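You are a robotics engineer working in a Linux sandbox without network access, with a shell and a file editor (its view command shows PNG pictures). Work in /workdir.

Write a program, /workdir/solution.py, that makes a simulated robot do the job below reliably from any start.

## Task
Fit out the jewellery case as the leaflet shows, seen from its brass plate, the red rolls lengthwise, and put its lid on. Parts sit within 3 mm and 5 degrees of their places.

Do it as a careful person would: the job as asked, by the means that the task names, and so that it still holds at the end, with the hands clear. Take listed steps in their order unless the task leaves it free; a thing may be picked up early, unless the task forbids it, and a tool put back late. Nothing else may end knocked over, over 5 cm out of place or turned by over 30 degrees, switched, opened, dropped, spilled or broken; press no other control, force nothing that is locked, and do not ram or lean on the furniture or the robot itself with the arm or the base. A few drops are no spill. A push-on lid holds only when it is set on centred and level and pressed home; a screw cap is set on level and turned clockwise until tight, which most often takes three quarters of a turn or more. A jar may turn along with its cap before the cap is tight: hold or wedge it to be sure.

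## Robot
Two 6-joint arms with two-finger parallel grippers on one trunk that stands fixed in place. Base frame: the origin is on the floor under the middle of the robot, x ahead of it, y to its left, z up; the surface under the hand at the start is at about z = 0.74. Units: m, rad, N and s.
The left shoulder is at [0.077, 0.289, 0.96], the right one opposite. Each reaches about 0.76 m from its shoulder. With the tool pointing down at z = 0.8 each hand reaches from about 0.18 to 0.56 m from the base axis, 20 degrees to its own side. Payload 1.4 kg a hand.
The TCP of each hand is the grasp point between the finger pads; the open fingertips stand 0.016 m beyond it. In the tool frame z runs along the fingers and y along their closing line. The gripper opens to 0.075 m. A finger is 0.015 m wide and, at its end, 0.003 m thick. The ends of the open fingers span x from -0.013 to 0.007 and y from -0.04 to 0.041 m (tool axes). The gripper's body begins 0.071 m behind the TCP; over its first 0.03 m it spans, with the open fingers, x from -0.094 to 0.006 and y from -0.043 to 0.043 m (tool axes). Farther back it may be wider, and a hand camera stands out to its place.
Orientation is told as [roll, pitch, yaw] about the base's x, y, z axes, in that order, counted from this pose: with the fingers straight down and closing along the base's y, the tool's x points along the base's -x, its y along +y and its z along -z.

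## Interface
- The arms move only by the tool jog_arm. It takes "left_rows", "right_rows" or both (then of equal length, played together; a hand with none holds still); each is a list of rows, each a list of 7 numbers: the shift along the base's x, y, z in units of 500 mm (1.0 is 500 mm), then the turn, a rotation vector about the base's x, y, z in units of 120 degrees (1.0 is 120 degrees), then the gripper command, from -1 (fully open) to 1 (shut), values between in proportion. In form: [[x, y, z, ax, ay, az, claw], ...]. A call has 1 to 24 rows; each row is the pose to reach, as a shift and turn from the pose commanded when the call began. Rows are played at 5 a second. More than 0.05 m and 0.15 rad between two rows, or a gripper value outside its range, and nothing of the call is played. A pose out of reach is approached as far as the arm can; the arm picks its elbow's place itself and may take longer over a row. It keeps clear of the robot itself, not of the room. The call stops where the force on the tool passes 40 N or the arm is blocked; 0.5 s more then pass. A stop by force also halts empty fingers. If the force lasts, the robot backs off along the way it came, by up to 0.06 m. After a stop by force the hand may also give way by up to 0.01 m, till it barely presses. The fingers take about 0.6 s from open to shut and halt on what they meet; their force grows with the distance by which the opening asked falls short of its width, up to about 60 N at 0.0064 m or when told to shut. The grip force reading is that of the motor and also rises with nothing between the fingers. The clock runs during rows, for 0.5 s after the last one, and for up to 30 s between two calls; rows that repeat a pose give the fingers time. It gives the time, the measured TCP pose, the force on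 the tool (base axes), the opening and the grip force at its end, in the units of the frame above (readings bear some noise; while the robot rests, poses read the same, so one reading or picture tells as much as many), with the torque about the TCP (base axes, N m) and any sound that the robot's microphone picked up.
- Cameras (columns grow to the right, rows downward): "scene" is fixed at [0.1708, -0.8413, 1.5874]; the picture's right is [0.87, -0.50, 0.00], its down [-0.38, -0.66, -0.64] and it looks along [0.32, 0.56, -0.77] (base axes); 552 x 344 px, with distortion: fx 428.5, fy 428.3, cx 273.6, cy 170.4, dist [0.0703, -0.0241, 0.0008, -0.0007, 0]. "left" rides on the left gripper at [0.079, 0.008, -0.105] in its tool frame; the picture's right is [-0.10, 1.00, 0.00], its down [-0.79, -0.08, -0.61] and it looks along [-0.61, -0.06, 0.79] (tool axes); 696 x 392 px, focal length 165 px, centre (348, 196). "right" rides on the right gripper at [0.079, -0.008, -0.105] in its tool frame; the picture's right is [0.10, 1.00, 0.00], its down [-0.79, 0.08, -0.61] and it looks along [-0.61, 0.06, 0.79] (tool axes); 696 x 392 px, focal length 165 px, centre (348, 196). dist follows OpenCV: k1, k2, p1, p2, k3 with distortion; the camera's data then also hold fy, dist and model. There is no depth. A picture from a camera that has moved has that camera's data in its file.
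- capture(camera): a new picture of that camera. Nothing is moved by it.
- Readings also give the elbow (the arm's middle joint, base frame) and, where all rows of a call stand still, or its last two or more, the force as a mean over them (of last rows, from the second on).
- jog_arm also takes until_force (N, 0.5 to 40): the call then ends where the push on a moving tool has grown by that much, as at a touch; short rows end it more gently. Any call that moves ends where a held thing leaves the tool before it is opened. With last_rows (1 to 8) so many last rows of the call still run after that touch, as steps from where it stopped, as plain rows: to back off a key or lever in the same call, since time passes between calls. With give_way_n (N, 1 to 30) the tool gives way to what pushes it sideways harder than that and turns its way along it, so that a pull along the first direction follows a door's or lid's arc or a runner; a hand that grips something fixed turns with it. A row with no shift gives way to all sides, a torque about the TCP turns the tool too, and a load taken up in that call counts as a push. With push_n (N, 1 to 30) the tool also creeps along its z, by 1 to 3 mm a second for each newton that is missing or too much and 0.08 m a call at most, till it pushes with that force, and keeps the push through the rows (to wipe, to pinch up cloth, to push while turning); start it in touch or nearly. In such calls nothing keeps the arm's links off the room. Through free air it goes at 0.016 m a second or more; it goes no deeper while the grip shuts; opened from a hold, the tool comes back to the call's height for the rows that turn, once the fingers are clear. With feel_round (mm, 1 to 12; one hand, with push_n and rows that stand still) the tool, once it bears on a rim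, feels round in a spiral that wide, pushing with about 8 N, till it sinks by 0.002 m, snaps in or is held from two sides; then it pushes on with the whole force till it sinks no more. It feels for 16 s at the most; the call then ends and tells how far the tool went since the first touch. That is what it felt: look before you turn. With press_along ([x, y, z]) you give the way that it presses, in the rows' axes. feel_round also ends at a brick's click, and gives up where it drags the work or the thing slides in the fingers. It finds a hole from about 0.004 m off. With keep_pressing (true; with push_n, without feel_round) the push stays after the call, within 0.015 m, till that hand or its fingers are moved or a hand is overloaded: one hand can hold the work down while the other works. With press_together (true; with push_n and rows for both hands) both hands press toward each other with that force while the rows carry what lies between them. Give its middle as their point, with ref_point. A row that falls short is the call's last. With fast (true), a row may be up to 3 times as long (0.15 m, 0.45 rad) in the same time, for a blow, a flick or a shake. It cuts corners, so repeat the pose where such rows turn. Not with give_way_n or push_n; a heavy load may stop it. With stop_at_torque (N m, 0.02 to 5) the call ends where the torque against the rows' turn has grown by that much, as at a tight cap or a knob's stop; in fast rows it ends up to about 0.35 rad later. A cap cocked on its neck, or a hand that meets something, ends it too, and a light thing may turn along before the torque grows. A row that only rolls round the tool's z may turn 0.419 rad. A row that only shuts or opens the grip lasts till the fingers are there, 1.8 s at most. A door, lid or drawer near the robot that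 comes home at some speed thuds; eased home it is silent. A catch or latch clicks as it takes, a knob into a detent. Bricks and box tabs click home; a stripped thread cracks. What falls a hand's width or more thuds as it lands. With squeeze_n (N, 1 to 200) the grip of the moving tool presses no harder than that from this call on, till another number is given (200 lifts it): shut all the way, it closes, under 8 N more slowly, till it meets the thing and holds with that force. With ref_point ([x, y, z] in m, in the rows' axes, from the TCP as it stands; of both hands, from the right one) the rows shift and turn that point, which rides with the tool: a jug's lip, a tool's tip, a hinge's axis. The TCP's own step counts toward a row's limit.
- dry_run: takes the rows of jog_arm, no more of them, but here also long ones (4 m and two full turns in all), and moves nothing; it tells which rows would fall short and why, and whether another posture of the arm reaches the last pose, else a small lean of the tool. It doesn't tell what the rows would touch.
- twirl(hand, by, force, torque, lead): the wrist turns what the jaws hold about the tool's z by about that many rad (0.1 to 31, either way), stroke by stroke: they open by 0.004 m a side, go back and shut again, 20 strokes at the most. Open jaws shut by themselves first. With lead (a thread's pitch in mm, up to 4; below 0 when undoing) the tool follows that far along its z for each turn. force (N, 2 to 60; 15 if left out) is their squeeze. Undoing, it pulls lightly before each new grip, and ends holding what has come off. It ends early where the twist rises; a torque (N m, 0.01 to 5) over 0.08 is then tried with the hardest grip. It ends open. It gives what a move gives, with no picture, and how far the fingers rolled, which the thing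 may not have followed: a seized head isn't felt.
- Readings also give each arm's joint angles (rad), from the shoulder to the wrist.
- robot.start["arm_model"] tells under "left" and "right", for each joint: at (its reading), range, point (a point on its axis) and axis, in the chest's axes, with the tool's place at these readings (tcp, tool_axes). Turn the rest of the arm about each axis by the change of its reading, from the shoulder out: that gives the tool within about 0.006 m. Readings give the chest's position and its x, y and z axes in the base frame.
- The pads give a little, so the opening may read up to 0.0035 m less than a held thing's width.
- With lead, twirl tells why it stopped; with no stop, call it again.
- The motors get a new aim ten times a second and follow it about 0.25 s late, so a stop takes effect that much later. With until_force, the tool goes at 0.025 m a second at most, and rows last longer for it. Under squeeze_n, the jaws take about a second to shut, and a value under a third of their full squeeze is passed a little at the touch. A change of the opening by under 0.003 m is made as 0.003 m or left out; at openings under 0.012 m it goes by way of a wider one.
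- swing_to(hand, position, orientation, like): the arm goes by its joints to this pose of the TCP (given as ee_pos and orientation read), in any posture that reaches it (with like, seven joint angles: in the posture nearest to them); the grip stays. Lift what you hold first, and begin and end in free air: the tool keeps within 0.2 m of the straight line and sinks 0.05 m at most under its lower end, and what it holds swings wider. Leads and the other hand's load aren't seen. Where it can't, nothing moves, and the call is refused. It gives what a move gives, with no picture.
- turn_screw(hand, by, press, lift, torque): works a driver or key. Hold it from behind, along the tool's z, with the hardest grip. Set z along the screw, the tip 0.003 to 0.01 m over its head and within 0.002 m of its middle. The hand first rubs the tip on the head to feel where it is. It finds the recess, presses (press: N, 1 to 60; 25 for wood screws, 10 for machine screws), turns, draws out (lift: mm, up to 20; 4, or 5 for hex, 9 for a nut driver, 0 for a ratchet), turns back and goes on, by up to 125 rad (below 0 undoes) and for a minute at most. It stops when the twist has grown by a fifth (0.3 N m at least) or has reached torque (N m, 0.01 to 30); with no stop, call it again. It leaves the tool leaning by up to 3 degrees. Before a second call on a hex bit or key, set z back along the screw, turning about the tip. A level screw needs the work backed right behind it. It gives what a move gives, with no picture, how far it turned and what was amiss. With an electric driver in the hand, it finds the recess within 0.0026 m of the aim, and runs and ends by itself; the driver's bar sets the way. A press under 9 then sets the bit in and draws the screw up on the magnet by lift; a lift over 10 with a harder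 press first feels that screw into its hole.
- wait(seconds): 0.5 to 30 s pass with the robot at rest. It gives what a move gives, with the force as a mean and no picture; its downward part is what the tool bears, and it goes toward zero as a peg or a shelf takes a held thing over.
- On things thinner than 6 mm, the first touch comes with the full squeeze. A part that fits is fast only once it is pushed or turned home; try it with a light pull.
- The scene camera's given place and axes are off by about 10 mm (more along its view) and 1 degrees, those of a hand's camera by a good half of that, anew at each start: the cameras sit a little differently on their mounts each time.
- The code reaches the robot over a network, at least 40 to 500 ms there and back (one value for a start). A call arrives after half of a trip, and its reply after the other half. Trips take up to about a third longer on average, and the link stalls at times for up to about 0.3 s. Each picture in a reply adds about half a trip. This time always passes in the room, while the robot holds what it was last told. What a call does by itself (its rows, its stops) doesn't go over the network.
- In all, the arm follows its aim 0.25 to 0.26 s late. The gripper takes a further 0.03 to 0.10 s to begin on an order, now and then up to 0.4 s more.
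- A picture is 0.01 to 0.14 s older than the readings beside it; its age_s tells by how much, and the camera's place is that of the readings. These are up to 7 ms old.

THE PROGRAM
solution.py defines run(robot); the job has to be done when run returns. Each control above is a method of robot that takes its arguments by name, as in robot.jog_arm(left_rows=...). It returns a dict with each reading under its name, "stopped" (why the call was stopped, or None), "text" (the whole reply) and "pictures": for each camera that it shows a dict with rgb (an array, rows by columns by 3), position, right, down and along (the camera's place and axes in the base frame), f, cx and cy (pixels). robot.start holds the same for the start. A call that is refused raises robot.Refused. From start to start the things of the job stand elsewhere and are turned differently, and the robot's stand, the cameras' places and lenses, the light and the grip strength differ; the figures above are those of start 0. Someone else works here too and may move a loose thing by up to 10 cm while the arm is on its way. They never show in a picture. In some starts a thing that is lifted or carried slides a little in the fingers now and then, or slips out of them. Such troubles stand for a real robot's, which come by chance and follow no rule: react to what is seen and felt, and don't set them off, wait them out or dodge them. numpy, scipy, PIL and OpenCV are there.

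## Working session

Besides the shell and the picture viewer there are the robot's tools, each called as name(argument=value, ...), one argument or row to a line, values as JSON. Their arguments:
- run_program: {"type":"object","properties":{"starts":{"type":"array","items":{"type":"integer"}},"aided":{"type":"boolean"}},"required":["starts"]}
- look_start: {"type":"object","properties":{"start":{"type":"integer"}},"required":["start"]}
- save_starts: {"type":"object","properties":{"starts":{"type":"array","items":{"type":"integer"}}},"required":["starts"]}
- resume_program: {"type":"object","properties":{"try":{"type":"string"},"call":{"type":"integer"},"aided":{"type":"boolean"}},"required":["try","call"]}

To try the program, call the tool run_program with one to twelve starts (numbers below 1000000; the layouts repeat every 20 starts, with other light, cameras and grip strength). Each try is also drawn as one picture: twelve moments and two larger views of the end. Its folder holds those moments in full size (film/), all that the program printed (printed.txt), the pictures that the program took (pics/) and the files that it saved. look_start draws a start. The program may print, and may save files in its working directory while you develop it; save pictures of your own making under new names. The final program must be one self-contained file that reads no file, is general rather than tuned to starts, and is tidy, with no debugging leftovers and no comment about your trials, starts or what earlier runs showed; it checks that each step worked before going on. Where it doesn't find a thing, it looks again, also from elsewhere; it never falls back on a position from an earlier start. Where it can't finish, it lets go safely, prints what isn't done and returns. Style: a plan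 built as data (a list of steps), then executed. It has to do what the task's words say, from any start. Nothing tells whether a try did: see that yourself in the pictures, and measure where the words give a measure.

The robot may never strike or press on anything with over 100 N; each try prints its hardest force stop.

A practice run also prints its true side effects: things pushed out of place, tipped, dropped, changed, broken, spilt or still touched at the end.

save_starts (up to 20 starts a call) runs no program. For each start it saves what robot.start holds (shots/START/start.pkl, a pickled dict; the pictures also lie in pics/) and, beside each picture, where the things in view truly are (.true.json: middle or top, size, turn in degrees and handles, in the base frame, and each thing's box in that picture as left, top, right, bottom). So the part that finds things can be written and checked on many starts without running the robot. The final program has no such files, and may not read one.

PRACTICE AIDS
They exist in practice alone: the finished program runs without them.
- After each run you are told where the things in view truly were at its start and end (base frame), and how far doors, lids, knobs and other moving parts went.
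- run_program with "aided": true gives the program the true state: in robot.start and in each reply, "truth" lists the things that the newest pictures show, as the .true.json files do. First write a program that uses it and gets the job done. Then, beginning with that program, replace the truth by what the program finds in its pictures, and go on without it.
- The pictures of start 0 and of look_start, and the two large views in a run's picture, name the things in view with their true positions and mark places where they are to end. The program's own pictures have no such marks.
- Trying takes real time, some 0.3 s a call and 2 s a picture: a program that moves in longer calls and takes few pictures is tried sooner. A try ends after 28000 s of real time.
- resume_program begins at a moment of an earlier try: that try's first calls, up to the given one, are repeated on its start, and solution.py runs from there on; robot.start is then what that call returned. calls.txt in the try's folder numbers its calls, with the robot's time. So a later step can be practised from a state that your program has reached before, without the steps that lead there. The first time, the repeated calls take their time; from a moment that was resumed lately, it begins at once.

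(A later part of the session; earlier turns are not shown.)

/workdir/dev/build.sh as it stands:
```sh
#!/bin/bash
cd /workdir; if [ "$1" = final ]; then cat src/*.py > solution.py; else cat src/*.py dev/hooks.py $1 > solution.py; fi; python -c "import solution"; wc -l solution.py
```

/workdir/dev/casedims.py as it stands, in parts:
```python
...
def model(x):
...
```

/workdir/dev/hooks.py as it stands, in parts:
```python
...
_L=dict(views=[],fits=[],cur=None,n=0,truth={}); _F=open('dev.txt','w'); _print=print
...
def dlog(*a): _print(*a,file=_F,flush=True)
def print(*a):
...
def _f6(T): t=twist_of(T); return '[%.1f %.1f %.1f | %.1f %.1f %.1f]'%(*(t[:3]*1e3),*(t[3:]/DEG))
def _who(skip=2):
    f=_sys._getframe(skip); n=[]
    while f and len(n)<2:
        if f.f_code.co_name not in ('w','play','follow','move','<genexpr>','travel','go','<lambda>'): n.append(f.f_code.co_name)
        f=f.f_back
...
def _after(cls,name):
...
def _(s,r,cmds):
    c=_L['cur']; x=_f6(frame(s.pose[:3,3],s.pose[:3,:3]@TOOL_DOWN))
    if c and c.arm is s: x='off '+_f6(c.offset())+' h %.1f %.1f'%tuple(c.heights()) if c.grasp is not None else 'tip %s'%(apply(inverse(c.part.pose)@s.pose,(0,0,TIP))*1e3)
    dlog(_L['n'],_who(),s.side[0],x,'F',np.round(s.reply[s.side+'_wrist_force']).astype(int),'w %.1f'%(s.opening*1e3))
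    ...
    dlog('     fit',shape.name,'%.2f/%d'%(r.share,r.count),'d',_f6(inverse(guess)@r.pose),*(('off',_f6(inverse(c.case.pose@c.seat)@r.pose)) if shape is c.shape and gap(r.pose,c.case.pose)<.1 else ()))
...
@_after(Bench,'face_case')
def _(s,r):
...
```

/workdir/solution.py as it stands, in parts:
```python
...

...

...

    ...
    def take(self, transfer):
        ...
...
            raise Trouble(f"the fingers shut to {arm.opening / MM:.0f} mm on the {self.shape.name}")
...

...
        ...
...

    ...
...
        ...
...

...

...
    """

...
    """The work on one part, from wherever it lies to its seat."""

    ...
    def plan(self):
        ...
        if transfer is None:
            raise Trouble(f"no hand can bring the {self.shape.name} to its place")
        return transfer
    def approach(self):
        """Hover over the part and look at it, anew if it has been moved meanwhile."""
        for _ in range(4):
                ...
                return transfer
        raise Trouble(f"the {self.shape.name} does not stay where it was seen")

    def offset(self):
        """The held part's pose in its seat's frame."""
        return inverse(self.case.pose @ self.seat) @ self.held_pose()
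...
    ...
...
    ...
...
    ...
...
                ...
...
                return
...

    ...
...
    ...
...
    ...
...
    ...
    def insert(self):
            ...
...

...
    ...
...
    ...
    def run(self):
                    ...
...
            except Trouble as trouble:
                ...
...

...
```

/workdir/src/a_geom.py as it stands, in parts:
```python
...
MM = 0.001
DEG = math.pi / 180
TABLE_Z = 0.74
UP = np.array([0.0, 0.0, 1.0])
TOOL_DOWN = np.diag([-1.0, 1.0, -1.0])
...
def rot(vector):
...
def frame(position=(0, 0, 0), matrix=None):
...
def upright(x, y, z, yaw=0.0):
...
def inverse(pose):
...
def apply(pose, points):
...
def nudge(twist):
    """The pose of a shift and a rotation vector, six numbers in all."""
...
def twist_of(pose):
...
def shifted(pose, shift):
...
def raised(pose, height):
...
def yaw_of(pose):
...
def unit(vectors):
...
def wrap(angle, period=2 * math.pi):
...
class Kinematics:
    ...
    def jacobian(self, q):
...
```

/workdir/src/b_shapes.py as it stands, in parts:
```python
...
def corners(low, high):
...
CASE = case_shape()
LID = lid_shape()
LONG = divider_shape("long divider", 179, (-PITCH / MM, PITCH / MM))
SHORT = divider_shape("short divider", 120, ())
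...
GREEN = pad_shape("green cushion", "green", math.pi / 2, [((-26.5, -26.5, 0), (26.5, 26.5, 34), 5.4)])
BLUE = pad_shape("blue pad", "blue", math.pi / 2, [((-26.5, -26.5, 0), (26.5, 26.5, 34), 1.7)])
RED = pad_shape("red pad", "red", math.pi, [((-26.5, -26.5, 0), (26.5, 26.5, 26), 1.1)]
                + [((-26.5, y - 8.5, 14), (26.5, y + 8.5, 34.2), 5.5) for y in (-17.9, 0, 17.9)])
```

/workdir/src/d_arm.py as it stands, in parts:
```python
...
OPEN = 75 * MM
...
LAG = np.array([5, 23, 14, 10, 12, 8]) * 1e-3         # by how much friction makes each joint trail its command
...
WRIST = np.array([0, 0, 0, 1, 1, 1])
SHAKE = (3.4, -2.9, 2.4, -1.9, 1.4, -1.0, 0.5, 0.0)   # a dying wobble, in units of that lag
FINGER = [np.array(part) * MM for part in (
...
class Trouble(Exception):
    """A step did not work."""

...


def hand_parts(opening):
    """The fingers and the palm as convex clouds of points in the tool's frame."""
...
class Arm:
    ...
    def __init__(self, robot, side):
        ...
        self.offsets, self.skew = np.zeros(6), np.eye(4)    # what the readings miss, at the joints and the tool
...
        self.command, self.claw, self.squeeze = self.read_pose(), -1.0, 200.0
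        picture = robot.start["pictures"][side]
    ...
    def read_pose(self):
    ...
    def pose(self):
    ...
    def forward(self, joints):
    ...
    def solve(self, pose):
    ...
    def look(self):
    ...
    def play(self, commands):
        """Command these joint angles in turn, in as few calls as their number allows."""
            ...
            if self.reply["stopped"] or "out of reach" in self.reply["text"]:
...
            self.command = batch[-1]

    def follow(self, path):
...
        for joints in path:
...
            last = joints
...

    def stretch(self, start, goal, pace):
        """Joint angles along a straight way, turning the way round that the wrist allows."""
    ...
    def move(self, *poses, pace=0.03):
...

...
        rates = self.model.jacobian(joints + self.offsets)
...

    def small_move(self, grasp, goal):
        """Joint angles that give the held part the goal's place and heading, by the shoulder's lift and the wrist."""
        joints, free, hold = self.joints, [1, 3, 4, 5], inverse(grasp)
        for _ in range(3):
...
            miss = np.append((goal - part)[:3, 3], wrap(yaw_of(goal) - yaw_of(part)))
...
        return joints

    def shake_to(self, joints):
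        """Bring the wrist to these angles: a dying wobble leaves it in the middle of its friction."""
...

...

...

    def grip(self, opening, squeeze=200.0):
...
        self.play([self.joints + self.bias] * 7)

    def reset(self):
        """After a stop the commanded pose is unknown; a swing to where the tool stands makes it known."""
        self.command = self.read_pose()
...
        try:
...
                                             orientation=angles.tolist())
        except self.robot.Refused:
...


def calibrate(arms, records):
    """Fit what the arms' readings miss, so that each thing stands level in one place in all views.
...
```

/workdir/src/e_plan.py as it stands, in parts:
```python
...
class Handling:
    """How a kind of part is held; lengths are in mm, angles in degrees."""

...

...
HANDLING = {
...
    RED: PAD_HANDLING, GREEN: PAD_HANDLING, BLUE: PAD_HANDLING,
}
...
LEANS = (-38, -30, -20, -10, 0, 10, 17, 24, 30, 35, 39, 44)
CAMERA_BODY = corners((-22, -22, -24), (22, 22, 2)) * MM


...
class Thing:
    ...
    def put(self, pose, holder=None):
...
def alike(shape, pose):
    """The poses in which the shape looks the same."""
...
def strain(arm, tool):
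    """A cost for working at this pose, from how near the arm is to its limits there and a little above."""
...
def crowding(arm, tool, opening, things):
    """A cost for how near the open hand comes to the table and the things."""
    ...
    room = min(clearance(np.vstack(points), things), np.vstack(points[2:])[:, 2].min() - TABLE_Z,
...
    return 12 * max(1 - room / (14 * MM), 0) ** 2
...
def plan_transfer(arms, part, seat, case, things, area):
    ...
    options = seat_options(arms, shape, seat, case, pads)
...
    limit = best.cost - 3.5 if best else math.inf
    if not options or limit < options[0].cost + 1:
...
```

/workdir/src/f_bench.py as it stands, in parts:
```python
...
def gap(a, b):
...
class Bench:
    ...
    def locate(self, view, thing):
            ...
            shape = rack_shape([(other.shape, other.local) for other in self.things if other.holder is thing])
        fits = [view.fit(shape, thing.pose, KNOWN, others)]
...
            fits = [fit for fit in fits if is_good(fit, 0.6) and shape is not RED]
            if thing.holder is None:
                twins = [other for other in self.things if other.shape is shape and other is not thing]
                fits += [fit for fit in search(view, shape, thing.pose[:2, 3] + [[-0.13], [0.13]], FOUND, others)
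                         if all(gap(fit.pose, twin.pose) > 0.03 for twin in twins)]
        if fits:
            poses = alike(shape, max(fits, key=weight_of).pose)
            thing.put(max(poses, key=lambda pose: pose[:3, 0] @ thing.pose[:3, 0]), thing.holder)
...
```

```bash
cd /workdir; python - <<'E'
import re
p='src/d_arm.py'; s=open(p).read()
s=s.replace('''WRIST = np.array([0, 0, 0, 1, 1, 1])
''','''STIFFNESS = np.array([80, 80, 80, 10, 10, 10])        # of the joints, in N m a rad
WRIST = np.array([0, 0, 0, 1, 1, 1])
''')
s=s.replace('''        self.bias = np.zeros(6)                              # what the commands have to add against sag
''','''        self.bias, self.lag = np.zeros(6), LAG               # what the commands add against sag and friction
''')
s=s.replace('''                self.command = self.read_pose()
                raise Trouble(f"the {self.side} arm stopped: {self.reply['stopped'] or 'out of reach'}")
''','''                reason = self.reply["stopped"] or "out of reach"
                self.reset()
                raise Trouble(f"the {self.side} arm stopped: {reason}")
''')
a=s.index('    def follow(self'); b=s.index('    def stretch(self')
s=s[:a]+'''    def follow(self, path):
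        """Go through these joint angles, each command ahead by what friction takes, and learn from the miss."""
        commands, last, way = [], self.joints, np.zeros(6)
        for joints in path:
            way = np.tanh((joints - last) / 0.002)
            commands.append(joints + self.bias + self.lag * way)
            last = joints
        self.play(commands + [last + self.bias + share * self.lag * way for share in (1, 1, 0.3)])
        miss = np.clip(last - self.joints, -0.015, 0.015) * (abs(way) > 0.9) * (1 - WRIST)
        self.bias, self.lag = self.bias + 0.5 * miss, np.clip(self.lag + 0.3 * miss * way, 0.4 * LAG, 1.8 * LAG)

'''+s[b:]
a=s.index('    def small_move(self'); b=s.index('    def shake_to(self')
s=s[:a]+'''    def rates(self, joints, point):
        """How each joint moves and turns a point that rides with the tool."""
        rates = self.model.jacobian(joints + self.offsets)
        return np.vstack([rates[:3] + np.cross(rates[3:].T, point - self.forward(joints)[:3, 3]).T, rates[3:]])

    def small_move(self, grasp, goal):
        """Joint angles that give the held part the goal's place and heading, by the shoulder's lift and the wrist."""
        joints, free, hold = self.joints, [1, 3, 4, 5], inverse(grasp)
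        for _ in range(3):
            part = self.forward(joints) @ hold
            rates = self.rates(joints, part[:3, 3])[np.ix_([0, 1, 2, 5], free)]
            miss = np.append((goal - part)[:3, 3], wrap(yaw_of(goal) - yaw_of(part)))
            joints[free] += np.clip(np.linalg.lstsq(rates, miss, rcond=0.01)[0], -0.1, 0.1)
        return joints

'''+s[b:]
a=s.index('    def wriggle(self'); b=s.index('def calibrate(arms')
s=s[:a]+'''    def press(self, joints, point, forces):
        """Ease toward these angles, the wrist trembling free of its friction, and push at a point with each force."""
        start = self.joints
        shares = np.minimum(np.arange(1, len(forces) + 1) / 3, 1)[:, None]
        tremble = np.append(1.7 * (-1) ** np.arange(len(forces) - 1), 0)[:, None] * LAG * WRIST
        lead = self.lag * np.tanh((joints - start) / 0.002) * (1 - WRIST)
        give = forces @ self.rates(start, point)[:3] / STIFFNESS
        self.play(start + shares * (joints - start) + self.bias + lead + tremble + give)

    def relax(self):
        """Let the arm rest where it is, pressing on nothing."""
        self.play([self.joints + self.bias] * 2)

    def grip(self, opening, squeeze=200.0):
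        self.claw, self.squeeze = claw_for(opening), squeeze
        self.play([self.joints + self.bias] * 7)

    def reset(self):
        """After a stop the commanded pose is unknown; a swing to where the tool stands makes it known."""
        self.command = self.read_pose()
        angles = Rotation.from_matrix(self.command[:3, :3] @ TOOL_DOWN).as_euler("xyz")
        try:
            self.reply = self.robot.swing_to(hand=self.side, position=self.command[:3, 3].tolist(),
                                             orientation=angles.tolist())
        except self.robot.Refused:
            self.command = self.model.forward(self.joints + self.bias)


'''+s[b:]
s=s.replace('''def hand_parts(opening):''','''def claw_for(opening):
    return float(np.clip(1 - 2 * opening / OPEN, -1, 1))


def hand_parts(opening):''')
open(p,'w').write(s)

p='src/e_plan.py'; s=open(p).read()
a=s.index('    entry: float '); b=s.index('LEANS =')
s=s[:a]+'''

PAD_HANDLING = Handling(53, 75, 66, 25, 19, (0, 90, 180, 270), (0,), ())
HANDLING = {
    LONG: Handling(5, 30, 22, 60, 11, (0, 180), (-14, -8, -46), (-74, -60, 0, 14, 46)),
    SHORT: Handling(5, 30, 22, 60, 11, (0, 180), (22, -24, -32), (-46, 0)),
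    LID: Handling(19, 55, 45, 60, 29, tuple(range(0, 360, 15)), (0,), ()),
    RED: PAD_HANDLING, GREEN: PAD_HANDLING, BLUE: PAD_HANDLING,
}
TRUNK_X = 0.13    # the hands keep ahead of the robot's own body
'''+s[b:]
s=s.replace('How a kind of part is held and fitted;','How a kind of part is held;')
s=s.replace('''               np.vstack(points[:2])[:, 2].min() - TABLE_Z + 6 * MM)''','''               np.vstack(points[:2])[:, 2].min() - TABLE_Z + 6 * MM, np.vstack(points)[:, 0].min() - TRUNK_X)''')
s=s.replace('''    best = min(with_pick(options, shape, part.pose, others, 1), default=None)
''','''    turn = yaw_of(inverse(case.pose) @ part.pose)
    straight = [replace(option, cost=option.cost + 0.12 * abs(wrap(yaw_of(option.seat) - turn))) for option in options]
    best = min(with_pick(straight, shape, part.pose, others, 1), default=None)
''')
open(p,'w').write(s)

p='src/f_bench.py'; s=open(p).read()
a=s.index('        fits = [view.fit(shape, thing.pose, KNOWN, others)]'); b=s.index('        if fits:\n')
s=s[:a]+'''        fits = [view.fit(shape, thing.pose, KNOWN, others)]
        if not is_good(fits[0], 0.66 if shape is CASE else 0.8) or shape is RED and not rolls_lie_along(view, fits[0].pose):
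            fits = [fit for fit in fits if is_good(fit, 0.6) and shape is not RED]
            if thing.holder is None:
                twins = [other for other in self.things if other.shape is shape and other is not thing]
                fits += [fit for fit in search(view, shape, thing.pose[:2, 3] + [[-0.13], [0.13]], FOUND, others)
                         if all(gap(fit.pose, twin.pose) > 0.03 for twin in twins)]
'''+s[b:]
open(p,'w').write(s)
E
cat > src/g_job.py <<'E'


# ---------------------------------------------------------------- taking and carrying a part

FIRM = np.array([1 * MM, 0.6 * MM, 1 * MM, 0.012, 0.015, 0.012])    # doubts about a held part, with y across the
SLID = np.array([5 * MM, 0.6 * MM, 5 * MM, 0.012, 0.1, 0.012])      # fingers and z up, and about one that has slid
CARRY = 70 * MM                                                     # a carried part's underside over the table


class Carrying:
    """A part, the arm that works on it, and the tool's pose on the part while it is held."""

    def __init__(self, bench, part):
        self.bench, self.part, self.shape, self.how = bench, part, part.shape, HANDLING[part.shape]
        self.arm, self.grasp = bench.right, None

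    def held_pose(self):
        return self.arm.pose @ inverse(self.grasp)

    def is_held(self):
        return self.arm.claw == 1 and -3.6 < self.arm.opening / MM - self.how.width < 4

    def take(self, transfer):
        arm, goal = self.arm, self.part.pose @ transfer.approach
        arm.claw = claw_for(self.how.open_to * MM)
        arm.move(raised(goal, 24 * MM), pace=0.012)
        arm.shake_to(arm.solve(raised(goal, 24 * MM)))
        arm.move(goal, pace=0.008)
        if gap(arm.pose, goal) > 2 * MM or arm.pose[2, 3] > goal[2, 3] + 3 * MM:
            arm.follow([arm.small_move(transfer.approach, self.part.pose)])
        arm.grip(0, self.how.squeeze)
        if not self.is_held():
            raise Trouble(f"the fingers shut to {arm.opening / MM:.0f} mm on the {self.shape.name}")
        self.grasp = transfer.grasp @ inverse(nudge(twist_of(inverse(arm.pose) @ goal) * (1, 0, 1, 0, 1, 0)))
        arm.move(raised(arm.pose, 20 * MM), raised(self.part.pose @ self.grasp, 55 * MM), pace=0.012)
        self.check_hold(arm.look())

    def check_hold(self, view, plain_ground=True):
        """See how the part sits in the fingers; of a divider, seen edge on, little more than its end shows that."""
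        guess = view.tool @ inverse(self.grasp)
        self.part.put(guess)
        if not self.is_held():
            raise Trouble(f"the {self.shape.name} has slipped out of the fingers")
        across, trust = view.tool[:3, 1], np.ones(6)
        along = unit(np.cross(across, guess[:3, 2]))
        pinch = frame(apply(view.tool, (0, 0, 9 * MM)), np.array([along, across, np.cross(along, across)]).T)
        if self.shape in (LONG, SHORT):
            trust = np.array([1, 1, 0.05, 0.3, 0.03, 1] if plain_ground else [1, 0.03, 0.03, 0.03, 0.01, 0.03])
        firm, slid = (view.fit(self.shape, guess, spread * trust, about=pinch) for spread in (FIRM, SLID))
        fit = slid if slid.share > firm.share + 0.07 else firm
        if fit.share > 0.5:
            self.part.put(fit.pose)
            self.grasp = nudge(twist_of(inverse(fit.pose) @ view.tool))

    def carry(self, pose):
        tool = pose @ self.grasp
        self.bench.go(self.arm, tool, TABLE_Z + CARRY + (tool - pose)[2, 3])

    def let_go(self):
        self.arm.relax()
        self.arm.grip(self.how.loosen_to * MM)
        self.grasp = None
        self.arm.move(raised(self.arm.pose, 60 * MM), pace=0.012)

    def set_down(self, spot):
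        self.carry(raised(spot, 40 * MM))
        self.check_hold(self.arm.look())
        self.arm.move(raised(spot, 6 * MM) @ self.grasp, pace=0.008)
        for _ in range(4):
            before = self.held_pose()
            self.arm.press(self.arm.small_move(self.grasp, raised(before, -6 * MM)), before[:3, 3], np.zeros((5, 3)))
            if self.held_pose()[2, 3] > before[2, 3] - 3 * MM:
                break
        self.part.put(upright(*self.held_pose()[:2, 3], TABLE_Z, yaw_of(self.held_pose())))
        self.let_go()

    def put_aside(self):
        """Stand the held part on the handiest free spot of the table."""
        here, others = self.held_pose(), [thing for thing in self.bench.things if thing is not self.part]
        spots = [(cost + strain(self.arm, spot @ self.grasp) + 4 * gap(spot, here), spot)
                 for cost, free in free_spots(self.shape, others, self.bench.area) for spot in alike(self.shape, free)]
        spots = [(cost + crowding(self.arm, spot @ self.grasp, self.how.open_to * MM, others), spot)
                 for cost, spot in sorted(spots, key=lambda entry: entry[0])[:60] if cost < math.inf]
        if not spots:
            raise Trouble(f"there is no room to put the {self.shape.name} down")
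        self.set_down(min(spots, key=lambda entry: entry[0])[1])


# ---------------------------------------------------------------- fitting a part

@dataclass(frozen=True)
class Entry:
    """How a part goes in: one corner dips in first and is pushed snug, then the rest follows.

    Heights are those of its underside over its seat, in mm.
    """

    slant: tuple    # degrees along its x and y
    aside: tuple    # of its place toward the leading corner, while that dips in
    rim: float      # where it meets the case
    hook: float     # the leading corner's height when it is pushed snug,
    level: float    # and while the part levels out
    safe: float     # the trailing corner's height under which the part can only fall home,
    home: float     # and at which the fingers let go


PAD_ENTRY = Entry((7, 7), (-3, -3), 24.1, 18.5, 11, 19, 9)
ENTRY = {
    LONG: Entry((5, 0), (-0.8, 0), 24.1, 11, 4, 9, 1),
    SHORT: Entry((7, 0), (-0.8, 0), 24.1, 11, 4, 8, 1),
    LID: Entry((2.3, 3.3), (2.4, 2.4), 9.0, 3.5, 1.5, 5, 0),
    RED: PAD_ENTRY, GREEN: PAD_ENTRY, BLUE: PAD_ENTRY,
}
STEP = 5.0                           # mm by which a part is lowered at a time
PUSH = 1.0                           # N that keep it snug
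SWAYS = (0.0, 1.3, 2.0, 2.8, 3.6)    # N, by how often it has stayed caught
PERCHED = np.array([3 * MM, 3 * MM, 8 * MM, 0.12, 0.12, 0.05])


class Fitting(Carrying):
    """The work on one part, from wherever it lies to its seat."""

    def __init__(self, bench, part, seat):
        super().__init__(bench, part)
        self.case, self.seat, self.entry = bench.case, seat, ENTRY[part.shape]
        self.corner, self.aside = np.ones(2), np.zeros(2)

    def plan(self):
        transfer = plan_transfer(self.bench.arms, self.part, self.seat, self.case, self.bench.things, self.bench.area)
        if transfer is None:
            raise Trouble(f"no hand can bring the {self.shape.name} to its place")
        return transfer

    def approach(self):
        """Hover over the part and look at it, anew if it has been moved meanwhile."""
        for _ in range(4):
            transfer, expected = self.plan(), self.part.pose
            self.arm = transfer.arm
            self.arm.claw = claw_for(OPEN)
            self.bench.go(self.arm, raised(expected @ transfer.approach, 55 * MM))
            if not self.bench.locate(self.arm.look(), self.part):
                self.bench.find_again(self.part)
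            elif gap(expected, self.part.pose) < 15 * MM and abs(yaw_of(inverse(expected) @ self.part.pose)) < 0.15:
                return transfer
        raise Trouble(f"the {self.shape.name} does not stay where it was seen")

    def offset(self):
        """The held part's pose in its seat's frame."""
        return inverse(self.case.pose @ self.seat) @ self.held_pose()

    def ends(self):
        """The leading and the trailing corner of the part's underside."""
        reach = np.append(self.corner * self.shape.size[:2] / 2, 0)
        return np.array([reach, -reach])

    def heights(self):
        return apply(self.offset(), self.ends())[:, 2] / MM

    def slanted(self, height, share=1.0):
        """The part's pose with a share of its slant and its leading corner at that height."""
        slant = np.array(self.entry.slant) * self.corner * share * DEG
        turn = rot((-slant[1], slant[0], 0))
        lift = height * MM - (turn @ self.ends()[0])[2]
        return self.case.pose @ self.seat @ frame((*(self.corner * self.aside * MM), lift), turn)

    def lowered(self, depth):
        """The place at which the part aims, so many mm lower than the part is now."""
        goal = self.slanted(self.heights()[0])
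        return raised(goal, (self.held_pose() - goal)[2, 3] - depth * MM)

    def sees_case(self):
        view = self.arm.look()
        self.check_hold(view, plain_ground=False)
        return self.bench.locate(view, self.case)

    def hover(self):
        """Bring the part over its seat, wherever the case stands now."""
        back = -0.06 * unit((self.grasp @ self.arm.mount)[:3, 3] * (1, 1, 0))
        for _ in range(3):
            above = self.slanted(self.entry.rim + 32)
            self.carry(above)
            if not self.sees_case():
                self.carry(raised(above @ frame(back), 0.03))
                if not self.sees_case():
                    raise Trouble("the case is not where it was")
            elif gap(above, self.slanted(self.entry.rim + 32)) < 10 * MM:
                return
        raise Trouble("the case does not stay where it was seen")

    def aim(self, within):
        for _ in range(4):
            self.arm.shake_to(self.arm.small_move(self.grasp, self.lowered(0)))
            misses = apply(self.held_pose(), self.ends()) - apply(self.lowered(0), self.ends())
            if np.linalg.norm(misses[:, :2], axis=1).max() < within * MM:
                return

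    def forces(self, snug, sway):
        """The forces for one step: toward the leading corner's stop, and swaying across and along that way."""
        toward = (self.case.pose @ self.seat)[:3, :2] @ (-np.sign(self.entry.aside) * self.corner)
        beats = np.arange(1, 22 if sway else 7)
        size = sway * np.minimum(0.4 + beats / 15, 1) * (beats < 19)
        along = snug * (PUSH + size * np.sin(beats * math.pi / 9) * (self.heights()[1] < 19 or self.how.width > 10))
        return np.outer(along, toward) + np.outer(size * np.sin(beats * math.pi / 3), unit(np.cross(UP, toward)))

    def sink(self, end, height, enough):
        """Lower the leading (0) or the trailing (1) corner by light steps; where it catches, sway ever harder."""
        caught, span = 0, self.shape.size[:2] @ np.sin(np.array(self.entry.slant) * DEG) / MM
        while (before := self.heights()[end]) > height + 1 and not (caught and before < enough):
            if caught == len(SWAYS):
                return False
            step = STEP + caught / 2 if caught else np.clip(before - height, 2.5, STEP)
            share = np.clip((before - step - self.entry.level) / span, 0, 1) if end else 1
            joints = self.arm.small_move(self.grasp, self.lowered(step))
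            if share < 1:
                joints = self.arm.solve(self.slanted(before - step - share * span, share) @ self.grasp)
            point = apply(self.held_pose(), end * self.ends()[1])
            self.arm.press(joints, point, self.forces(end, SWAYS[caught]))
            caught = caught + 1 if self.heights()[end] > before - 0.35 * step else 0
        return True

    def ease_in(self, further):
        """One attempt, aimed so many mm further from the leading corner's stop; tell whether it went down."""
        self.aside = np.array(self.entry.aside) + np.sign(self.entry.aside) * further
        self.hover()
        self.arm.move(self.slanted(self.entry.rim + 13) @ self.grasp, pace=0.008)
        self.aim(2.0)
        self.sees_case()
        self.arm.follow([self.arm.small_move(self.grasp, self.lowered(self.heights()[0] - self.entry.rim - 5))])
        self.aim(0.7 if self.how.width < 10 else 1.0)
        if not self.sink(0, self.entry.hook, self.entry.hook + 2.5):
            return False
        self.aside = np.zeros(2)
        for _ in range(2):
            self.arm.press(self.arm.small_move(self.grasp, self.lowered(0)), self.held_pose()[:3, 3], self.forces(1, 0))
        return self.sink(1, self.entry.home, self.entry.safe)

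    def insert(self):
        toward = apply(inverse(self.seat), (1 * MM, 0, 0)) if self.shape.lumps else (self.grasp @ self.arm.mount)[:3, 3]
        self.corner = np.where(toward[:2] < 0, -1.0, 1.0)
        for further in (0.0, 1.2):
            if self.ease_in(further):
                self.part.put(self.case.pose @ self.seat, self.case)
                return self.let_go()
            self.arm.relax()
            self.arm.move(raised(self.arm.pose, 35 * MM), pace=0.006)
        raise Trouble(f"the {self.shape.name} did not go in")

    def standing_out(self):
        """Look at the part from beside it; return how high its highest corner stands over its seat."""
        aside = (self.case.pose @ self.seat)[:3, 1] * (0.07 if self.how.width < 10 else 0.0)
        self.arm.claw = claw_for(OPEN)
        self.arm.move(max((shifted(self.arm.pose, side * aside) for side in (-1, 1)), key=self.arm.margin), pace=0.02)
        view = self.arm.look()
        self.bench.locate(view, self.case)
        seat, others = self.case.pose @ self.seat, self.bench.screens(self.part)
        fits = [view.fit(self.shape, seat, KNOWN, others)]
        if not is_good(fits[0], 0.85):
            fits += [view.fit(self.shape, raised(seat, height * MM), PERCHED, others) for height in (5, 14, 24)]
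        fit = max(fits, key=weight_of)
        self.part.put(fit.pose, self.case)
        tops = apply(inverse(seat) @ fit.pose, corners((-0.5, -0.5, 0), (0.5, 0.5, 0)) * self.shape.size)[:, 2]
        return tops.max() if fit.share > 0.6 else math.inf

    def is_home(self):
        return self.standing_out() < 4.5 * MM

    def recover(self):
        """After a trouble, get the part onto the table and find it again."""
        if self.grasp is not None and self.is_held():
            self.put_aside()
        else:
            if self.grasp is not None:
                self.part.put(upright(*self.held_pose()[:2, 3], TABLE_Z, yaw_of(self.held_pose())))
            self.let_go()
            self.bench.find_again(self.part)

    def run(self):
        for _ in range(7):
            try:
                transfer = self.approach()
                self.take(transfer)
                if transfer.spot is not None:
                    self.set_down(transfer.spot)
                    continue
                self.seat = transfer.seat
                self.insert()
                if self.is_home():
                    return self.part.put(self.case.pose @ self.seat, self.case)
                print(f"Trying again: the {self.shape.name} is not home")
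            except Trouble as trouble:
                print("Trying again:", trouble)
                self.recover()
        raise Trouble(f"the {self.shape.name} could not be fitted")
E
python - <<'E'
p='/workdir/dev/hooks.py'; s=open(p).read()
s=s.replace("""x='off '+_f6(c.offset()) if c.grasp""","""x='off '+_f6(c.offset())+' h %.1f %.1f'%tuple(c.heights()) if c.grasp""")
s=s.replace("while f and len(n)<3","while f and len(n)<2").replace("('w','play',","('w','play','follow','move',")
s=s.replace("""@_after(Bench,'face_case')""","""@_after(Fitting,'forces')
def _(s,r,snug,sway):
    if sway: dlog('  sway',sway); _L.setdefault('sw',[]).append(sway)
@_after(Fitting,'ease_in')
def _(s,r,f):
    dlog('RESULT',s.shape.name,r,'sways',_L.pop('sw',[]),'h %.1f %.1f'%tuple(s.heights()),'lag',s.arm.lag[:3]*1e3,'bias',s.arm.bias*1e3)
@_after(Fitting,'standing_out')
def _(s,r): dlog('RESULT out %.1f'%(r*1e3))
@_after(Bench,'face_case')""")
open(p,'w').write(s)
E
bash dev/build.sh
```

```text
1557 solution.py
```

run_program(
  starts=[14,9,5,8],
  aided=true,
)

```text
start 14: the program ran to its end; ended at 828 s after 350 calls; force stops 0; side effects: jc short0 is still touched; picture: runs/010_start14/film.png
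truly, at the start (base frame, m): walnut jewellery case middle [0.393, -0.219, 0.755], turned 88.0 degrees; long divider middle [0.553, 0.018, 0.757], turned -63.0 degrees; short divider middle [0.482, -0.019, 0.757], turned -63.0 degrees; short divider middle [0.518, -0.001, 0.757], turned -63.0 degrees; red ring pad middle [0.394, -0.02, 0.757], turned -93.0 degrees; red ring pad middle [0.265, -0.183, 0.757], turned 167.0 degrees; green brooch cushion middle [0.392, 0.184, 0.757], turned 60.0 degrees; blue stud pad middle [0.546, -0.337, 0.757], turned -104.0 degrees; blue stud pad middle [0.279, -0.052, 0.757], turned 126.0 degrees; glazed case lid middle [0.424, -0.499, 0.764], turned -174.0 degrees; divider rack middle [0.518, -0.001, 0.746], turned -63.0 degrees; green reel middle [0.32, 0.65, 0.75], turned -80.0 degrees; yellow carton middle [0.43, 0.63, 0.751], turned -95.0 degrees; leaflet middle [0.714, -0.215, 0.873], turned -90.0 degrees; pink postal box right front ear middle [0.253, 0.782, 0.741], turned to -0.0 degrees (shut 90.0, open 0.0); pink postal box right side middle [0.343, 0.782, 0.741], turned to 0.0 degrees (shut 90.0, open 0.0)
truly, at the end (base frame, m): walnut jewellery case middle [0.397, -0.218, 0.755], turned 89.0 degrees; long divider middle [0.396, -0.219, 0.767], turned -91.0 degrees; short divider middle [0.37, -0.369, 0.752], turned -1.0 degrees; short divider middle [0.514, -0.002, 0.757], turned -62.0 degrees; red ring pad middle [0.394, -0.02, 0.757], turned -93.0 degrees; red ring pad middle [0.265, -0.183, 0.757], turned 167.0 degrees; green brooch cushion middle [0.392, 0.184, 0.757], turned 60.0 degrees; blue stud pad middle [0.546, -0.337, 0.757], turned -104.0 degrees; blue stud pad middle [0.279, -0.052, 0.757],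 turned 126.0 degrees; glazed case lid middle [0.424, -0.499, 0.764], turned -174.0 degrees; green reel middle [0.32, 0.65, 0.75], turned -80.0 degrees; yellow carton middle [0.43, 0.63, 0.751], turned -95.0 degrees; pink postal box right front ear middle [0.253, 0.782, 0.741], turned to -0.0 degrees (shut 90.0, open 0.0); leaflet middle [0.714, -0.215, 0.873], turned -90.0 degrees; pink postal box right side middle [0.343, 0.782, 0.741], turned to 0.0 degrees (shut 90.0, open 0.0); pink postal box right back ear middle [0.431, 0.782, 0.741], turned to 0.0 degrees (shut 90.0, open 0.0)
truly, parts that move: pink postal box right front ear turns from 90 (shut) to 0 (open) degrees: -0 at the start, -0 to -0 on the way, -0 at the end; pink postal box right side turns from 90 (shut) to 0 (open) degrees: 0 at the start, 0 to 0 on the way, 0 at the end; pink postal box right back ear turns from 90 (shut) to 0 (open) degrees: 0 at the start, 0 to 0 on the way, 0 at the end; pink postal box front wall turns from 90 (shut) to 0 (open) degrees: -0 at the start, -0 to -0 on the way, -0 at the end; pink postal box right lid wing turns from 90 (shut) to 0 (open) degrees: 0 at the start, 0 to 0 on the way, 0 at the end
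[124] Trying again: the short divider did not go in
[183] Trying again: the short divider did not go in
[238] Trying again: the short divider did not go in
[291] Trying again: the short divider did not go in
[346] Trying again: the short divider did not go in
[350] Stopped: the right arm stopped: stopped in row 7 (right hand): the held thing left the tool; the commanded pose is now the measured one. Not done: fit

start 9: the program ran to its end; ended at 1217 s after 589 calls; force stops 0; side effects: none; picture: runs/010_start9/film.png
truly, at the start (base frame, m): walnut jewellery case middle [0.444, -0.157, 0.755], turned -87.0 degrees; long divider middle [0.501, 0.201, 0.757], turned -85.0 degrees; short divider middle [0.421, 0.194, 0.757], turned -85.0 degrees; short divider middle [0.461, 0.197, 0.757], turned -85.0 degrees; red ring pad middle [0.348, 0.06, 0.757], turned 134.0 degrees; red ring pad middle [0.303, -0.161, 0.757], turned -13.0 degrees; green brooch cushion middle [0.435, 0.001, 0.757], turned -95.0 degrees; blue stud pad middle [0.293, -0.283, 0.757], turned -90.0 degrees; blue stud pad middle [0.343, -0.368, 0.757], turned -115.0 degrees; glazed case lid middle [0.492, -0.382, 0.764], turned -95.0 degrees; divider rack middle [0.461, 0.197, 0.746], turned -85.0 degrees; green reel middle [0.32, 0.75, 0.75], turned -80.0 degrees; yellow carton middle [0.43, 0.73, 0.751], turned -95.0 degrees; leaflet middle [0.689, -0.188, 0.873], turned -88.0 degrees
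truly, at the end (base frame, m): walnut jewellery case middle [0.445, -0.155, 0.755], turned -86.0 degrees; long divider middle [0.446, -0.155, 0.759], turned -86.0 degrees; short divider middle [0.443, -0.126, 0.759], turned -176.0 degrees; short divider middle [0.448, -0.184, 0.759], turned -176.0 degrees; red ring pad middle [0.479, -0.211, 0.764], turned 94.0 degrees; red ring pad middle [0.47, -0.095, 0.764], turned 94.0 degrees; green brooch cushion middle [0.475, -0.153, 0.764], turned -86.0 degrees; blue stud pad middle [0.413, -0.1, 0.764], turned -85.0 degrees; blue stud pad middle [0.422, -0.215, 0.764], turned -86.0 degrees; glazed case lid middle [0.365, 0.047, 0.764], turned 1.0 degrees; divider rack middle [0.462, 0.197, 0.746], turned -85.0 degrees; green reel middle [0.32, 0.75, 0.75], turned -80.0 degrees; yellow carton middle [0.43, 0.73, 0.751], turned -95.0 degrees; leaflet middle [0.689, -0.188, 0.873], turned -88.0 degrees; pink postal box right front ear middle [0.253, 0.882, 0.741], turned to -0.0 degrees (shut 90.0, open 0.0); pink postal box right side middle [0.343, 0.882, 0.741], turned to 0.0 degrees (shut 90.0, open 0.0)
truly, parts that move: pink postal box right front ear turns from 90 (shut) to 0 (open) degrees: -0 at the start, -0 to -0 on the way, -0 at the end; pink postal box right side turns from 90 (shut) to 0 (open) degrees: 0 at the start, 0 to 0 on the way, 0 at the end
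[190] Trying again: the short divider did not go in
[465] Trying again: the case is not where it was
[484] Trying again: the case is not where it was
[504] Trying again: the case is not where it was
[523] Trying again: the case is not where it was
[543] Trying again: the case is not where it was
[563] Trying again: the case is not where it was
[582] Trying again: the case is not where it was
[589] Stopped: the lid could not be fitted. Not done: fit the lid

start 5: the program ran to its end; ended at 1385 s after 638 calls; force stops 0; side effects: none; picture: runs/010_start5/film.png
truly, at the start (base frame, m): walnut jewellery case middle [0.445, -0.123, 0.755], turned -1.0 degrees; long divider middle [0.527, 0.148, 0.757], turned -90.0 degrees; short divider middle [0.447, 0.148, 0.757], turned -90.0 degrees; short divider middle [0.487, 0.148, 0.757], turned -90.0 degrees; red ring pad middle [0.265, -0.021, 0.757], turned -156.0 degrees; red ring pad middle [0.261, -0.195, 0.757], turned -153.0 degrees; green brooch cushion middle [0.328, 0.215, 0.757], turned 178.0 degrees; blue stud pad middle [0.304, -0.312, 0.757], turned -124.0 degrees; blue stud pad middle [0.358, 0.076, 0.757], turned 6.0 degrees; glazed case lid middle [0.567, -0.36, 0.764], turned 107.0 degrees; divider rack middle [0.487, 0.148, 0.746], turned -90.0 degrees
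truly, at the end (base frame, m): walnut jewellery case middle [0.449, -0.12, 0.755], turned -1.0 degrees; long divider middle [0.449, -0.12, 0.759], turned 179.0 degrees; short divider middle [0.42, -0.119, 0.759], turned 89.0 degrees; short divider middle [0.479, -0.12, 0.759], turned 89.0 degrees; red ring pad middle [0.265, -0.021, 0.757], turned -156.0 degrees; red ring pad middle [0.391, -0.09, 0.764], turned 179.0 degrees; green brooch cushion middle [0.45, -0.089, 0.764], turned -90.0 degrees; blue stud pad middle [0.304, -0.312, 0.757], turned -124.0 degrees; blue stud pad middle [0.358, 0.076, 0.757], turned 6.0 degrees; glazed case lid middle [0.653, -0.398, 0.764], turned 107.0 degrees; divider rack middle [0.484, 0.148, 0.746], turned -90.0 degrees
[113] Trying again: the long divider did not go in
[229] Trying again: the short divider did not go in
[356] Trying again: the short divider did not go in
[441] Trying again: the left arm does not reach [ 0.5 -0.1  0.8]
[465] Trying again: the left arm does not reach [ 0.5 -0.1  0.8]
[488] Trying again: the left arm does not reach [ 0.5 -0.1  0.8]
[567] Trying again: the right arm stopped: out of reach
[578] Trying again: the right arm stopped: out of reach
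[589] Trying again: the right arm stopped: out of reach
[600] Trying again: the right arm stopped: out of reach
[611] Trying again: the right arm stopped: out of reach
[622] Trying again: the right arm stopped: out of reach
[633] Trying again: the right arm stopped: out of reach
[638] Stopped: the red pad could not be fitted. Not done: fit the red pad, back right; fit the blue pad, front left; fit the blue pad, front right; fit the

start 8: the program ran to its end; ended at 1318 s after 540 calls; force stops 0; side effects: none; picture: runs/010_start8/film.png
truly, at the start (base frame, m): walnut jewellery case middle [0.519, -0.17, 0.755], turned 7.0 degrees; long divider middle [0.578, 0.091, 0.757], turned -58.0 degrees; short divider middle [0.511, 0.049, 0.757], turned -58.0 degrees; short divider middle [0.544, 0.07, 0.757], turned -58.0 degrees; red ring pad middle [0.404, 0.224, 0.757], turned -105.0 degrees; red ring pad middle [0.322, -0.155, 0.757], turned 176.0 degrees; green brooch cushion middle [0.341, 0.076, 0.757], turned 66.0 degrees; blue stud pad middle [0.33, -0.239, 0.757], turned -161.0 degrees; blue stud pad middle [0.317, -0.024, 0.757], turned -39.0 degrees; glazed case lid middle [0.506, -0.392, 0.764], turned 90.0 degrees; divider rack middle [0.544, 0.07, 0.746], turned -58.0 degrees
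truly, at the end (base frame, m): walnut jewellery case middle [0.517, -0.165, 0.755], turned 7.0 degrees; long divider middle [0.517, -0.165, 0.759], turned -173.0 degrees; short divider middle [0.488, -0.169, 0.759], turned -83.0 degrees; short divider middle [0.546, -0.161, 0.759], turned -83.0 degrees; red ring pad middle [0.572, -0.127, 0.764], turned -173.0 degrees; red ring pad middle [0.456, -0.144, 0.764], turned -173.0 degrees; green brooch cushion middle [0.514, -0.136, 0.764], turned 7.0 degrees; blue stud pad middle [0.464, -0.202, 0.764], turned -173.0 degrees; blue stud pad middle [0.579, -0.187, 0.764], turned -83.0 degrees; glazed case lid middle [0.517, -0.165, 0.787], turned -172.0 degrees; leaflet middle [0.78, -0.084, 0.873], turned -91.0 degrees; divider rack middle [0.544, 0.07, 0.746], turned -57.0 degrees; green reel middle [0.37, 0.8, 0.75], turned -80.0 degrees; yellow carton middle [0.48, 0.78, 0.751], turned -95.0 degrees
[154] Trying again: the short divider did not go in
[254] Trying again: the right arm does not reach [ 0.5 -0.2  0.8]
[503] Trying again: the lid is not home
```

```bash
cd /workdir; for s in 14 9 5 8; do echo "== $s"; grep "RESULT" runs/010_start$s/dev.txt | sed 's/ bias.*//; s/RESULT //' | cut -c1-90 | paste -sd'|' | cut -c1-1500; done; grep -n "=====" runs/010_start14/dev.txt; sed -n 84,125p runs/010_start14/dev.txt | cut -c1-140
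```

```text
== 14
long divider True sways [1.3, 2.0, 1.3] h 11.4 4.2 lag [ 5.  23.1 11.4]|out 0.4|short divider False sways [1.3, 2.0, 2.8, 3.6] h 23.4 33.1 lag [ 5.9 24.8 10.9]|short divider False sways [1.3, 2.0, 2.8, 3.6] h 28.7 38.9 lag [ 5.9 24.5 11.5]|short divider False sways [1.3, 2.0, 2.8, 3.6, 1.3, 2.0, 2.8, 3.6] h 15.9 25.4 lag [ 7.4 1|short divider False sways [1.3, 2.0, 1.3, 2.0, 2.8, 3.6] h 14.4 25.7 lag [ 7.4 19.3 13.9]|short divider False sways [1.3, 2.0, 2.8, 1.3, 2.0, 2.8, 3.6] h 15.6 25.7 lag [ 7.4 21.5 1|short divider False sways [1.3, 2.0, 2.8, 3.6] h 15.0 26.0 lag [ 7.4 17.6 15.4]|short divider False sways [1.3, 2.0, 2.8, 1.3, 2.0, 2.8, 3.6] h 17.0 25.1 lag [ 7.4 21.  1|short divider False sways [1.3, 2.0, 2.8, 3.6] h 15.5 26.2 lag [ 7.4 18.7 14.2]|short divider False sways [1.3, 2.0, 2.8, 3.6, 1.3, 2.0, 2.8, 3.6] h 14.9 25.1 lag [ 7.4 1|short divider False sways [1.3, 2.0, 1.3, 2.0, 2.8, 3.6] h 15.2 26.3 lag [ 7.4 18.3 13.7]
== 9
long divider False sways [1.3, 2.0, 2.8, 1.3, 1.3, 2.0, 2.8, 3.6] h 7.9 23.6 lag [ 5.  22.|long divider True sways [1.3, 2.0, 2.8] h 3.9 2.5 lag [ 5.  22.9 15.6]|out 0.1|short divider False sways [1.3, 2.0, 2.8, 1.3, 2.0, 2.8, 3.6] h 10.6 22.7 lag [ 5.7 25.5 1|short divider False sways [1.3, 2.0, 2.8, 1.3, 2.0, 2.8, 3.6] h 10.8 23.1 lag [ 5.7 27.6 1|short divider True sways [1.3, 2.0, 2.8] h 2.9 1.8 lag [ 5.7 21.7 14.4]|out -0.1|short divider False sways [1.3, 2.0, 2.8, 3.6] h 25.3 35.3 lag [ 4.9 22.8 16.4]|short divider True sways [1.3, 2.0] h 2.8 1.6 lag [ 4.9 26.4 13.2]|out 0.4|green cushion True sways [1.3] h 10.3 9.6 lag [ 5.  24.4 14.7]|out 0.1|red pad True sways [] h 7.7 7.9 lag [ 5.  24.1  8.8]|out 0.5|red pad True sways [] h 8.6 8.5 lag [ 5.  30.3  9. ]|out 1.3|blue pad True sways [1.3, 1.3] h 12.5 11.7 lag [ 6.2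 17.2  9.4]|out -1.8|blue pad True sways [1.3] h 8.9 7.8 lag [ 6.6 21.3  8.4]|out -0.9
== 5
long divider False sways [1.3, 2.0, 2.8, 1.3, 2.0, 1.3, 2.0, 2.8, 1.3, 1.3, 2.0, 2.8, 3.6]|long divider False sways [1.3, 2.0, 2.8, 3.6] h 9.7 14.4 lag [ 5.  22.4 17.6]|long divider False sways [1.3, 2.0, 2.8, 3.6] h 14.4 21.3 lag [ 5.  22.8 15.9]|long divider True sways [] h 2.3 -0.0 lag [ 5.  23.3 14.2]|out 0.2|short divider False sways [1.3, 1.3, 1.3, 2.0, 2.8, 3.6] h 9.3 23.4 lag [ 5.  18.1 17.1]|short divider False sways [1.3, 1.3, 2.0, 2.8, 3.6] h 9.5 23.3 lag [ 5.  24.9 10.7]|short divider True sways [1.3, 1.3] h 3.8 3.3 lag [ 5.6 21.6 13.3]|out 0.2|short divider False sways [1.3, 2.0, 2.8, 3.6] h 8.7 19.1 lag [ 3.9 24.2 10.8]|short divider False sways [1.3, 2.0, 2.8, 3.6] h 9.7 19.1 lag [ 5.9 24.4  7.3]|short divider False sways [1.3, 2.0, 2.8, 1.3, 2.0, 2.8, 3.6] h 10.8 24.2 lag [ 5.9 24.2 1|short divider True sways [1.3, 1.3, 1.3, 2.0, 1.3, 2.0] h 5.8 5.4 lag [ 5.9 20.5 19. ]|out 0.5|green cushion True sways [1.3] h 11.3 11.3 lag [ 5.7 23.4 13.8]|out -1.2|red pad True sways [] h 9.6 9.0 lag [ 5.7 15.9 13.7]|out 0.2
== 8
long divider True sways [1.3, 2.0, 2.8] h 2.4 1.4 lag [ 5.  25.8 13.9]|out -0.3|short divider False sways [1.3, 2.0, 2.8, 3.6] h 23.4 34.9 lag [ 4.1 27.3  6.4]|short divider False sways [1.3, 2.0, 2.8, 1.3, 2.0, 2.8, 3.6] h 8.9 23.9 lag [ 4.1 26.2 12|short divider True sways [] h 1.5 0.7 lag [ 4.1 26.1 11.4]|out 0.7|short divider False sways [1.3, 2.0, 1.3, 2.0, 2.8, 3.6] h 16.4 25.4 lag [ 5.3 25.7 12.7]|short divider True sways [1.3, 2.0, 1.3] h 0.2 -0.7 lag [ 5.3 25.2 15.1]|out 0.2|green cushion True sways [1.3] h 10.6 9.5 lag [ 4.4 26.5 17.1]|out 0.5|red pad True sways [] h 11.2 10.5 lag [ 4.4 23.6 13.8]|out 0.8|red pad True sways [] h 9.0 8.6 lag [ 4.6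 24.2 19.7]|out -0.6|blue pad True sways [] h 10.4 9.9 lag [ 4.6 20.4  9.9]|out -0.6|blue pad True sways [1.3, 2.0, 2.8] h 10.1 10.0 lag [ 4.6 22.3 14.3]|out -4.0|lid True sways [1.3, 1.3, 1.3, 2.0, 2.8] h 2.5 4.7 lag [ 4.4 25.8  9.7]|out 5.0|lid True sways [1.3, 1.3, 1.3, 2.0] h 1.7 4.4 lag [ 4.4 23.2 18. ]|out 4.5
51:===== long divider cpu 56
129:===== short divider cpu 57
56 grip<take r tip [14.7  1.5 11.3] F [ 2  2 -1] w 4.0
57 take<run r off [334.9 149.2 48.0 | -0.5 -0.1 -179.2] h 48.5 47.5 F [ 0 -1 -1] w 4.0
58 look take<run TRUE centre [329.9 151.6  46.7] yaw 1 tilt 1
     fit long divider 0.83/25 d [1.6 -0.4 0.0 | 0.0 0.0 0.4]
     fit long divider 0.87/26 d [1.6 -0.4 0.0 | 0.0 -0.0 0.4]
59 carry<hover r off [-1.1 1.0 63.5 | 0.4 4.7 -0.1] h 56.1 70.9 F [-2  0  0] w 4.0
60 look sees_case<hover TRUE centre [-0.   1.  68.7] yaw 0 tilt 6
     fit long divider 0.87/26 d [0.2 -0.0 0.0 | 0.0 -0.0 -0.0] off [-0.8 1.0 63.3 | 0.3 4.7 -0.1]
     fit long divider 0.87/26 d [0.2 -0.0 0.0 | 0.0 -0.0 -0.0] off [-0.7 1.0 63.3 | 0.3 4.7 -0.1]
     fit case 0.96/309 d [-0.9 0.4 0.9 | 0.3 -0.2 0.0]
61 ease_in<insert r off [-2.0 -0.5 43.7 | -0.1 5.0 0.3] h 35.9 51.6 F [0 0 0] w 4.0
62 shake_to<aim r off [-0.7 -0.4 43.8 | 0.0 4.5 0.2] h 36.8 50.9 F [0 0 1] w 4.0
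63 look sees_case<ease_in TRUE centre [ 2.   0.1 49.7] yaw 0 tilt 6
     fit long divider 0.87/26 d [0.1 -0.0 0.0 | 0.0 -0.0 -0.0] off [-0.5 -0.3 43.6 | -0.1 4.4 0.2]
     fit long divider 0.87/26 d [0.1 -0.0 0.0 | 0.0 -0.0 -0.0] off [-0.5 -0.3 43.6 | -0.1 4.4 0.2]
     fit case 0.95/296 d [0.6 0.3 0.2 | -0.1 0.0 0.1]
64 ease_in<insert r off [-0.9 1.5 36.7 | -0.3 4.7 0.1] h 29.3 44.1 F [0 0 0] w 4.0
65 shake_to<aim r off [-0.5 -0.3 36.8 | -0.7 4.5 -0.0] h 29.7 43.8 F [1 0 0] w 4.0
66 press<sink r off [0.0 -1.0 31.0 | -1.1 4.4 -0.1] h 24.1 37.9 F [-1  0  1] w 4.0
67 press<sink r off [-0.2 -1.3 27.1 | -1.4 4.4 -0.1] h 20.2 34.0 F [-2 -1  3] w 4.0
68 press<sink r off [-0.3 -1.2 26.6 | -1.4 4.3 -0.1] h 19.8 33.4 F [-1  0  5] w 4.0
  sway 1.3
69 press<sink r off [0.0 -0.6 26.3 | -1.5 4.1 -0.3] h 19.8 32.7 F [-2  1  5] w 4.0
  sway 2.0
70 press<sink r off [-2.0 1.2 20.6 | -1.5 4.4 0.2] h 13.6 27.5 F [ 0 -1  0] w 4.0
71 press<sink r off [-1.7 0.4 18.1 | -1.7 4.2 0.2] h 11.5 24.8 F [-1  0  1] w 4.0
72 press<ease_in r off [4.3 1.5 18.2 | -1.5 2.8 -0.0] h 13.7 22.6 F [1 0 0] w 4.0
73 press<ease_in r off [5.7 0.8 17.8 | -1.6 2.6 -0.1] h 13.7 22.0 F [ 0  0 -1] w 4.0
74 press<sink r off [5.1 0.7 16.7 | 0.3 2.7 0.2] h 12.4 21.0 F [3 0 2] w 4.0
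  sway 1.3
75 press<sink r off [6.7 0.8 14.1 | 0.4 1.8 0.0] h 11.3 16.9 F [-1  0  7] w 4.0
76 press<sink r off [7.0 0.9 12.3 | 0.2 0.6 0.0] h 11.3 13.3 F [-1 -1  4] w 4.0
77 press<sink r off [7.3 0.4 10.4 | 0.2 -0.5 0.2] h 11.2 9.6 F [-1  0  5] w 4.0
78 press<sink r off [7.8 0.5 8.4 | 0.3 -1.9 0.1] h 11.4 5.4 F [-3 -2  4] w 4.0
79 press<sink r off [8.3 0.7 7.8 | 0.3 -2.3 0.1] h 11.4 4.2 F [-1  0  8] w 4.0
RESULT long divider True sways [1.3, 2.0, 1.3] h 11.4 4.2 lag [ 5.  23.1 11.4] bias [ 0.  -5.2 -3.1 -2.8 -3.6 -1.1]
80 relax<let_go r off [9.4 1.2 8.6 | 0.4 -2.4 -0.0] h 12.3 4.8 F [-1  0  1] w 4.0
81 grip<let_go r off [9.4 1.2 8.6 | 0.4 -2.4 -0.0] h 12.4 4.9 F [1 0 0] w 22.0
82 let_go<insert r tip [21.   3.1 81.9] F [-1  0  0] w 22.0
83 standing_out<is_home r tip [ 20.1 -64.4  83.4] F [2 0 0] w 75.2
84 look standing_out<is_home TRUE centre [9.  0.2 8.7] yaw -1 tilt 5
     fit case 0.91/275 d [0.4 -0.7 -1.0 | 0.3 0.1 0.4]
```

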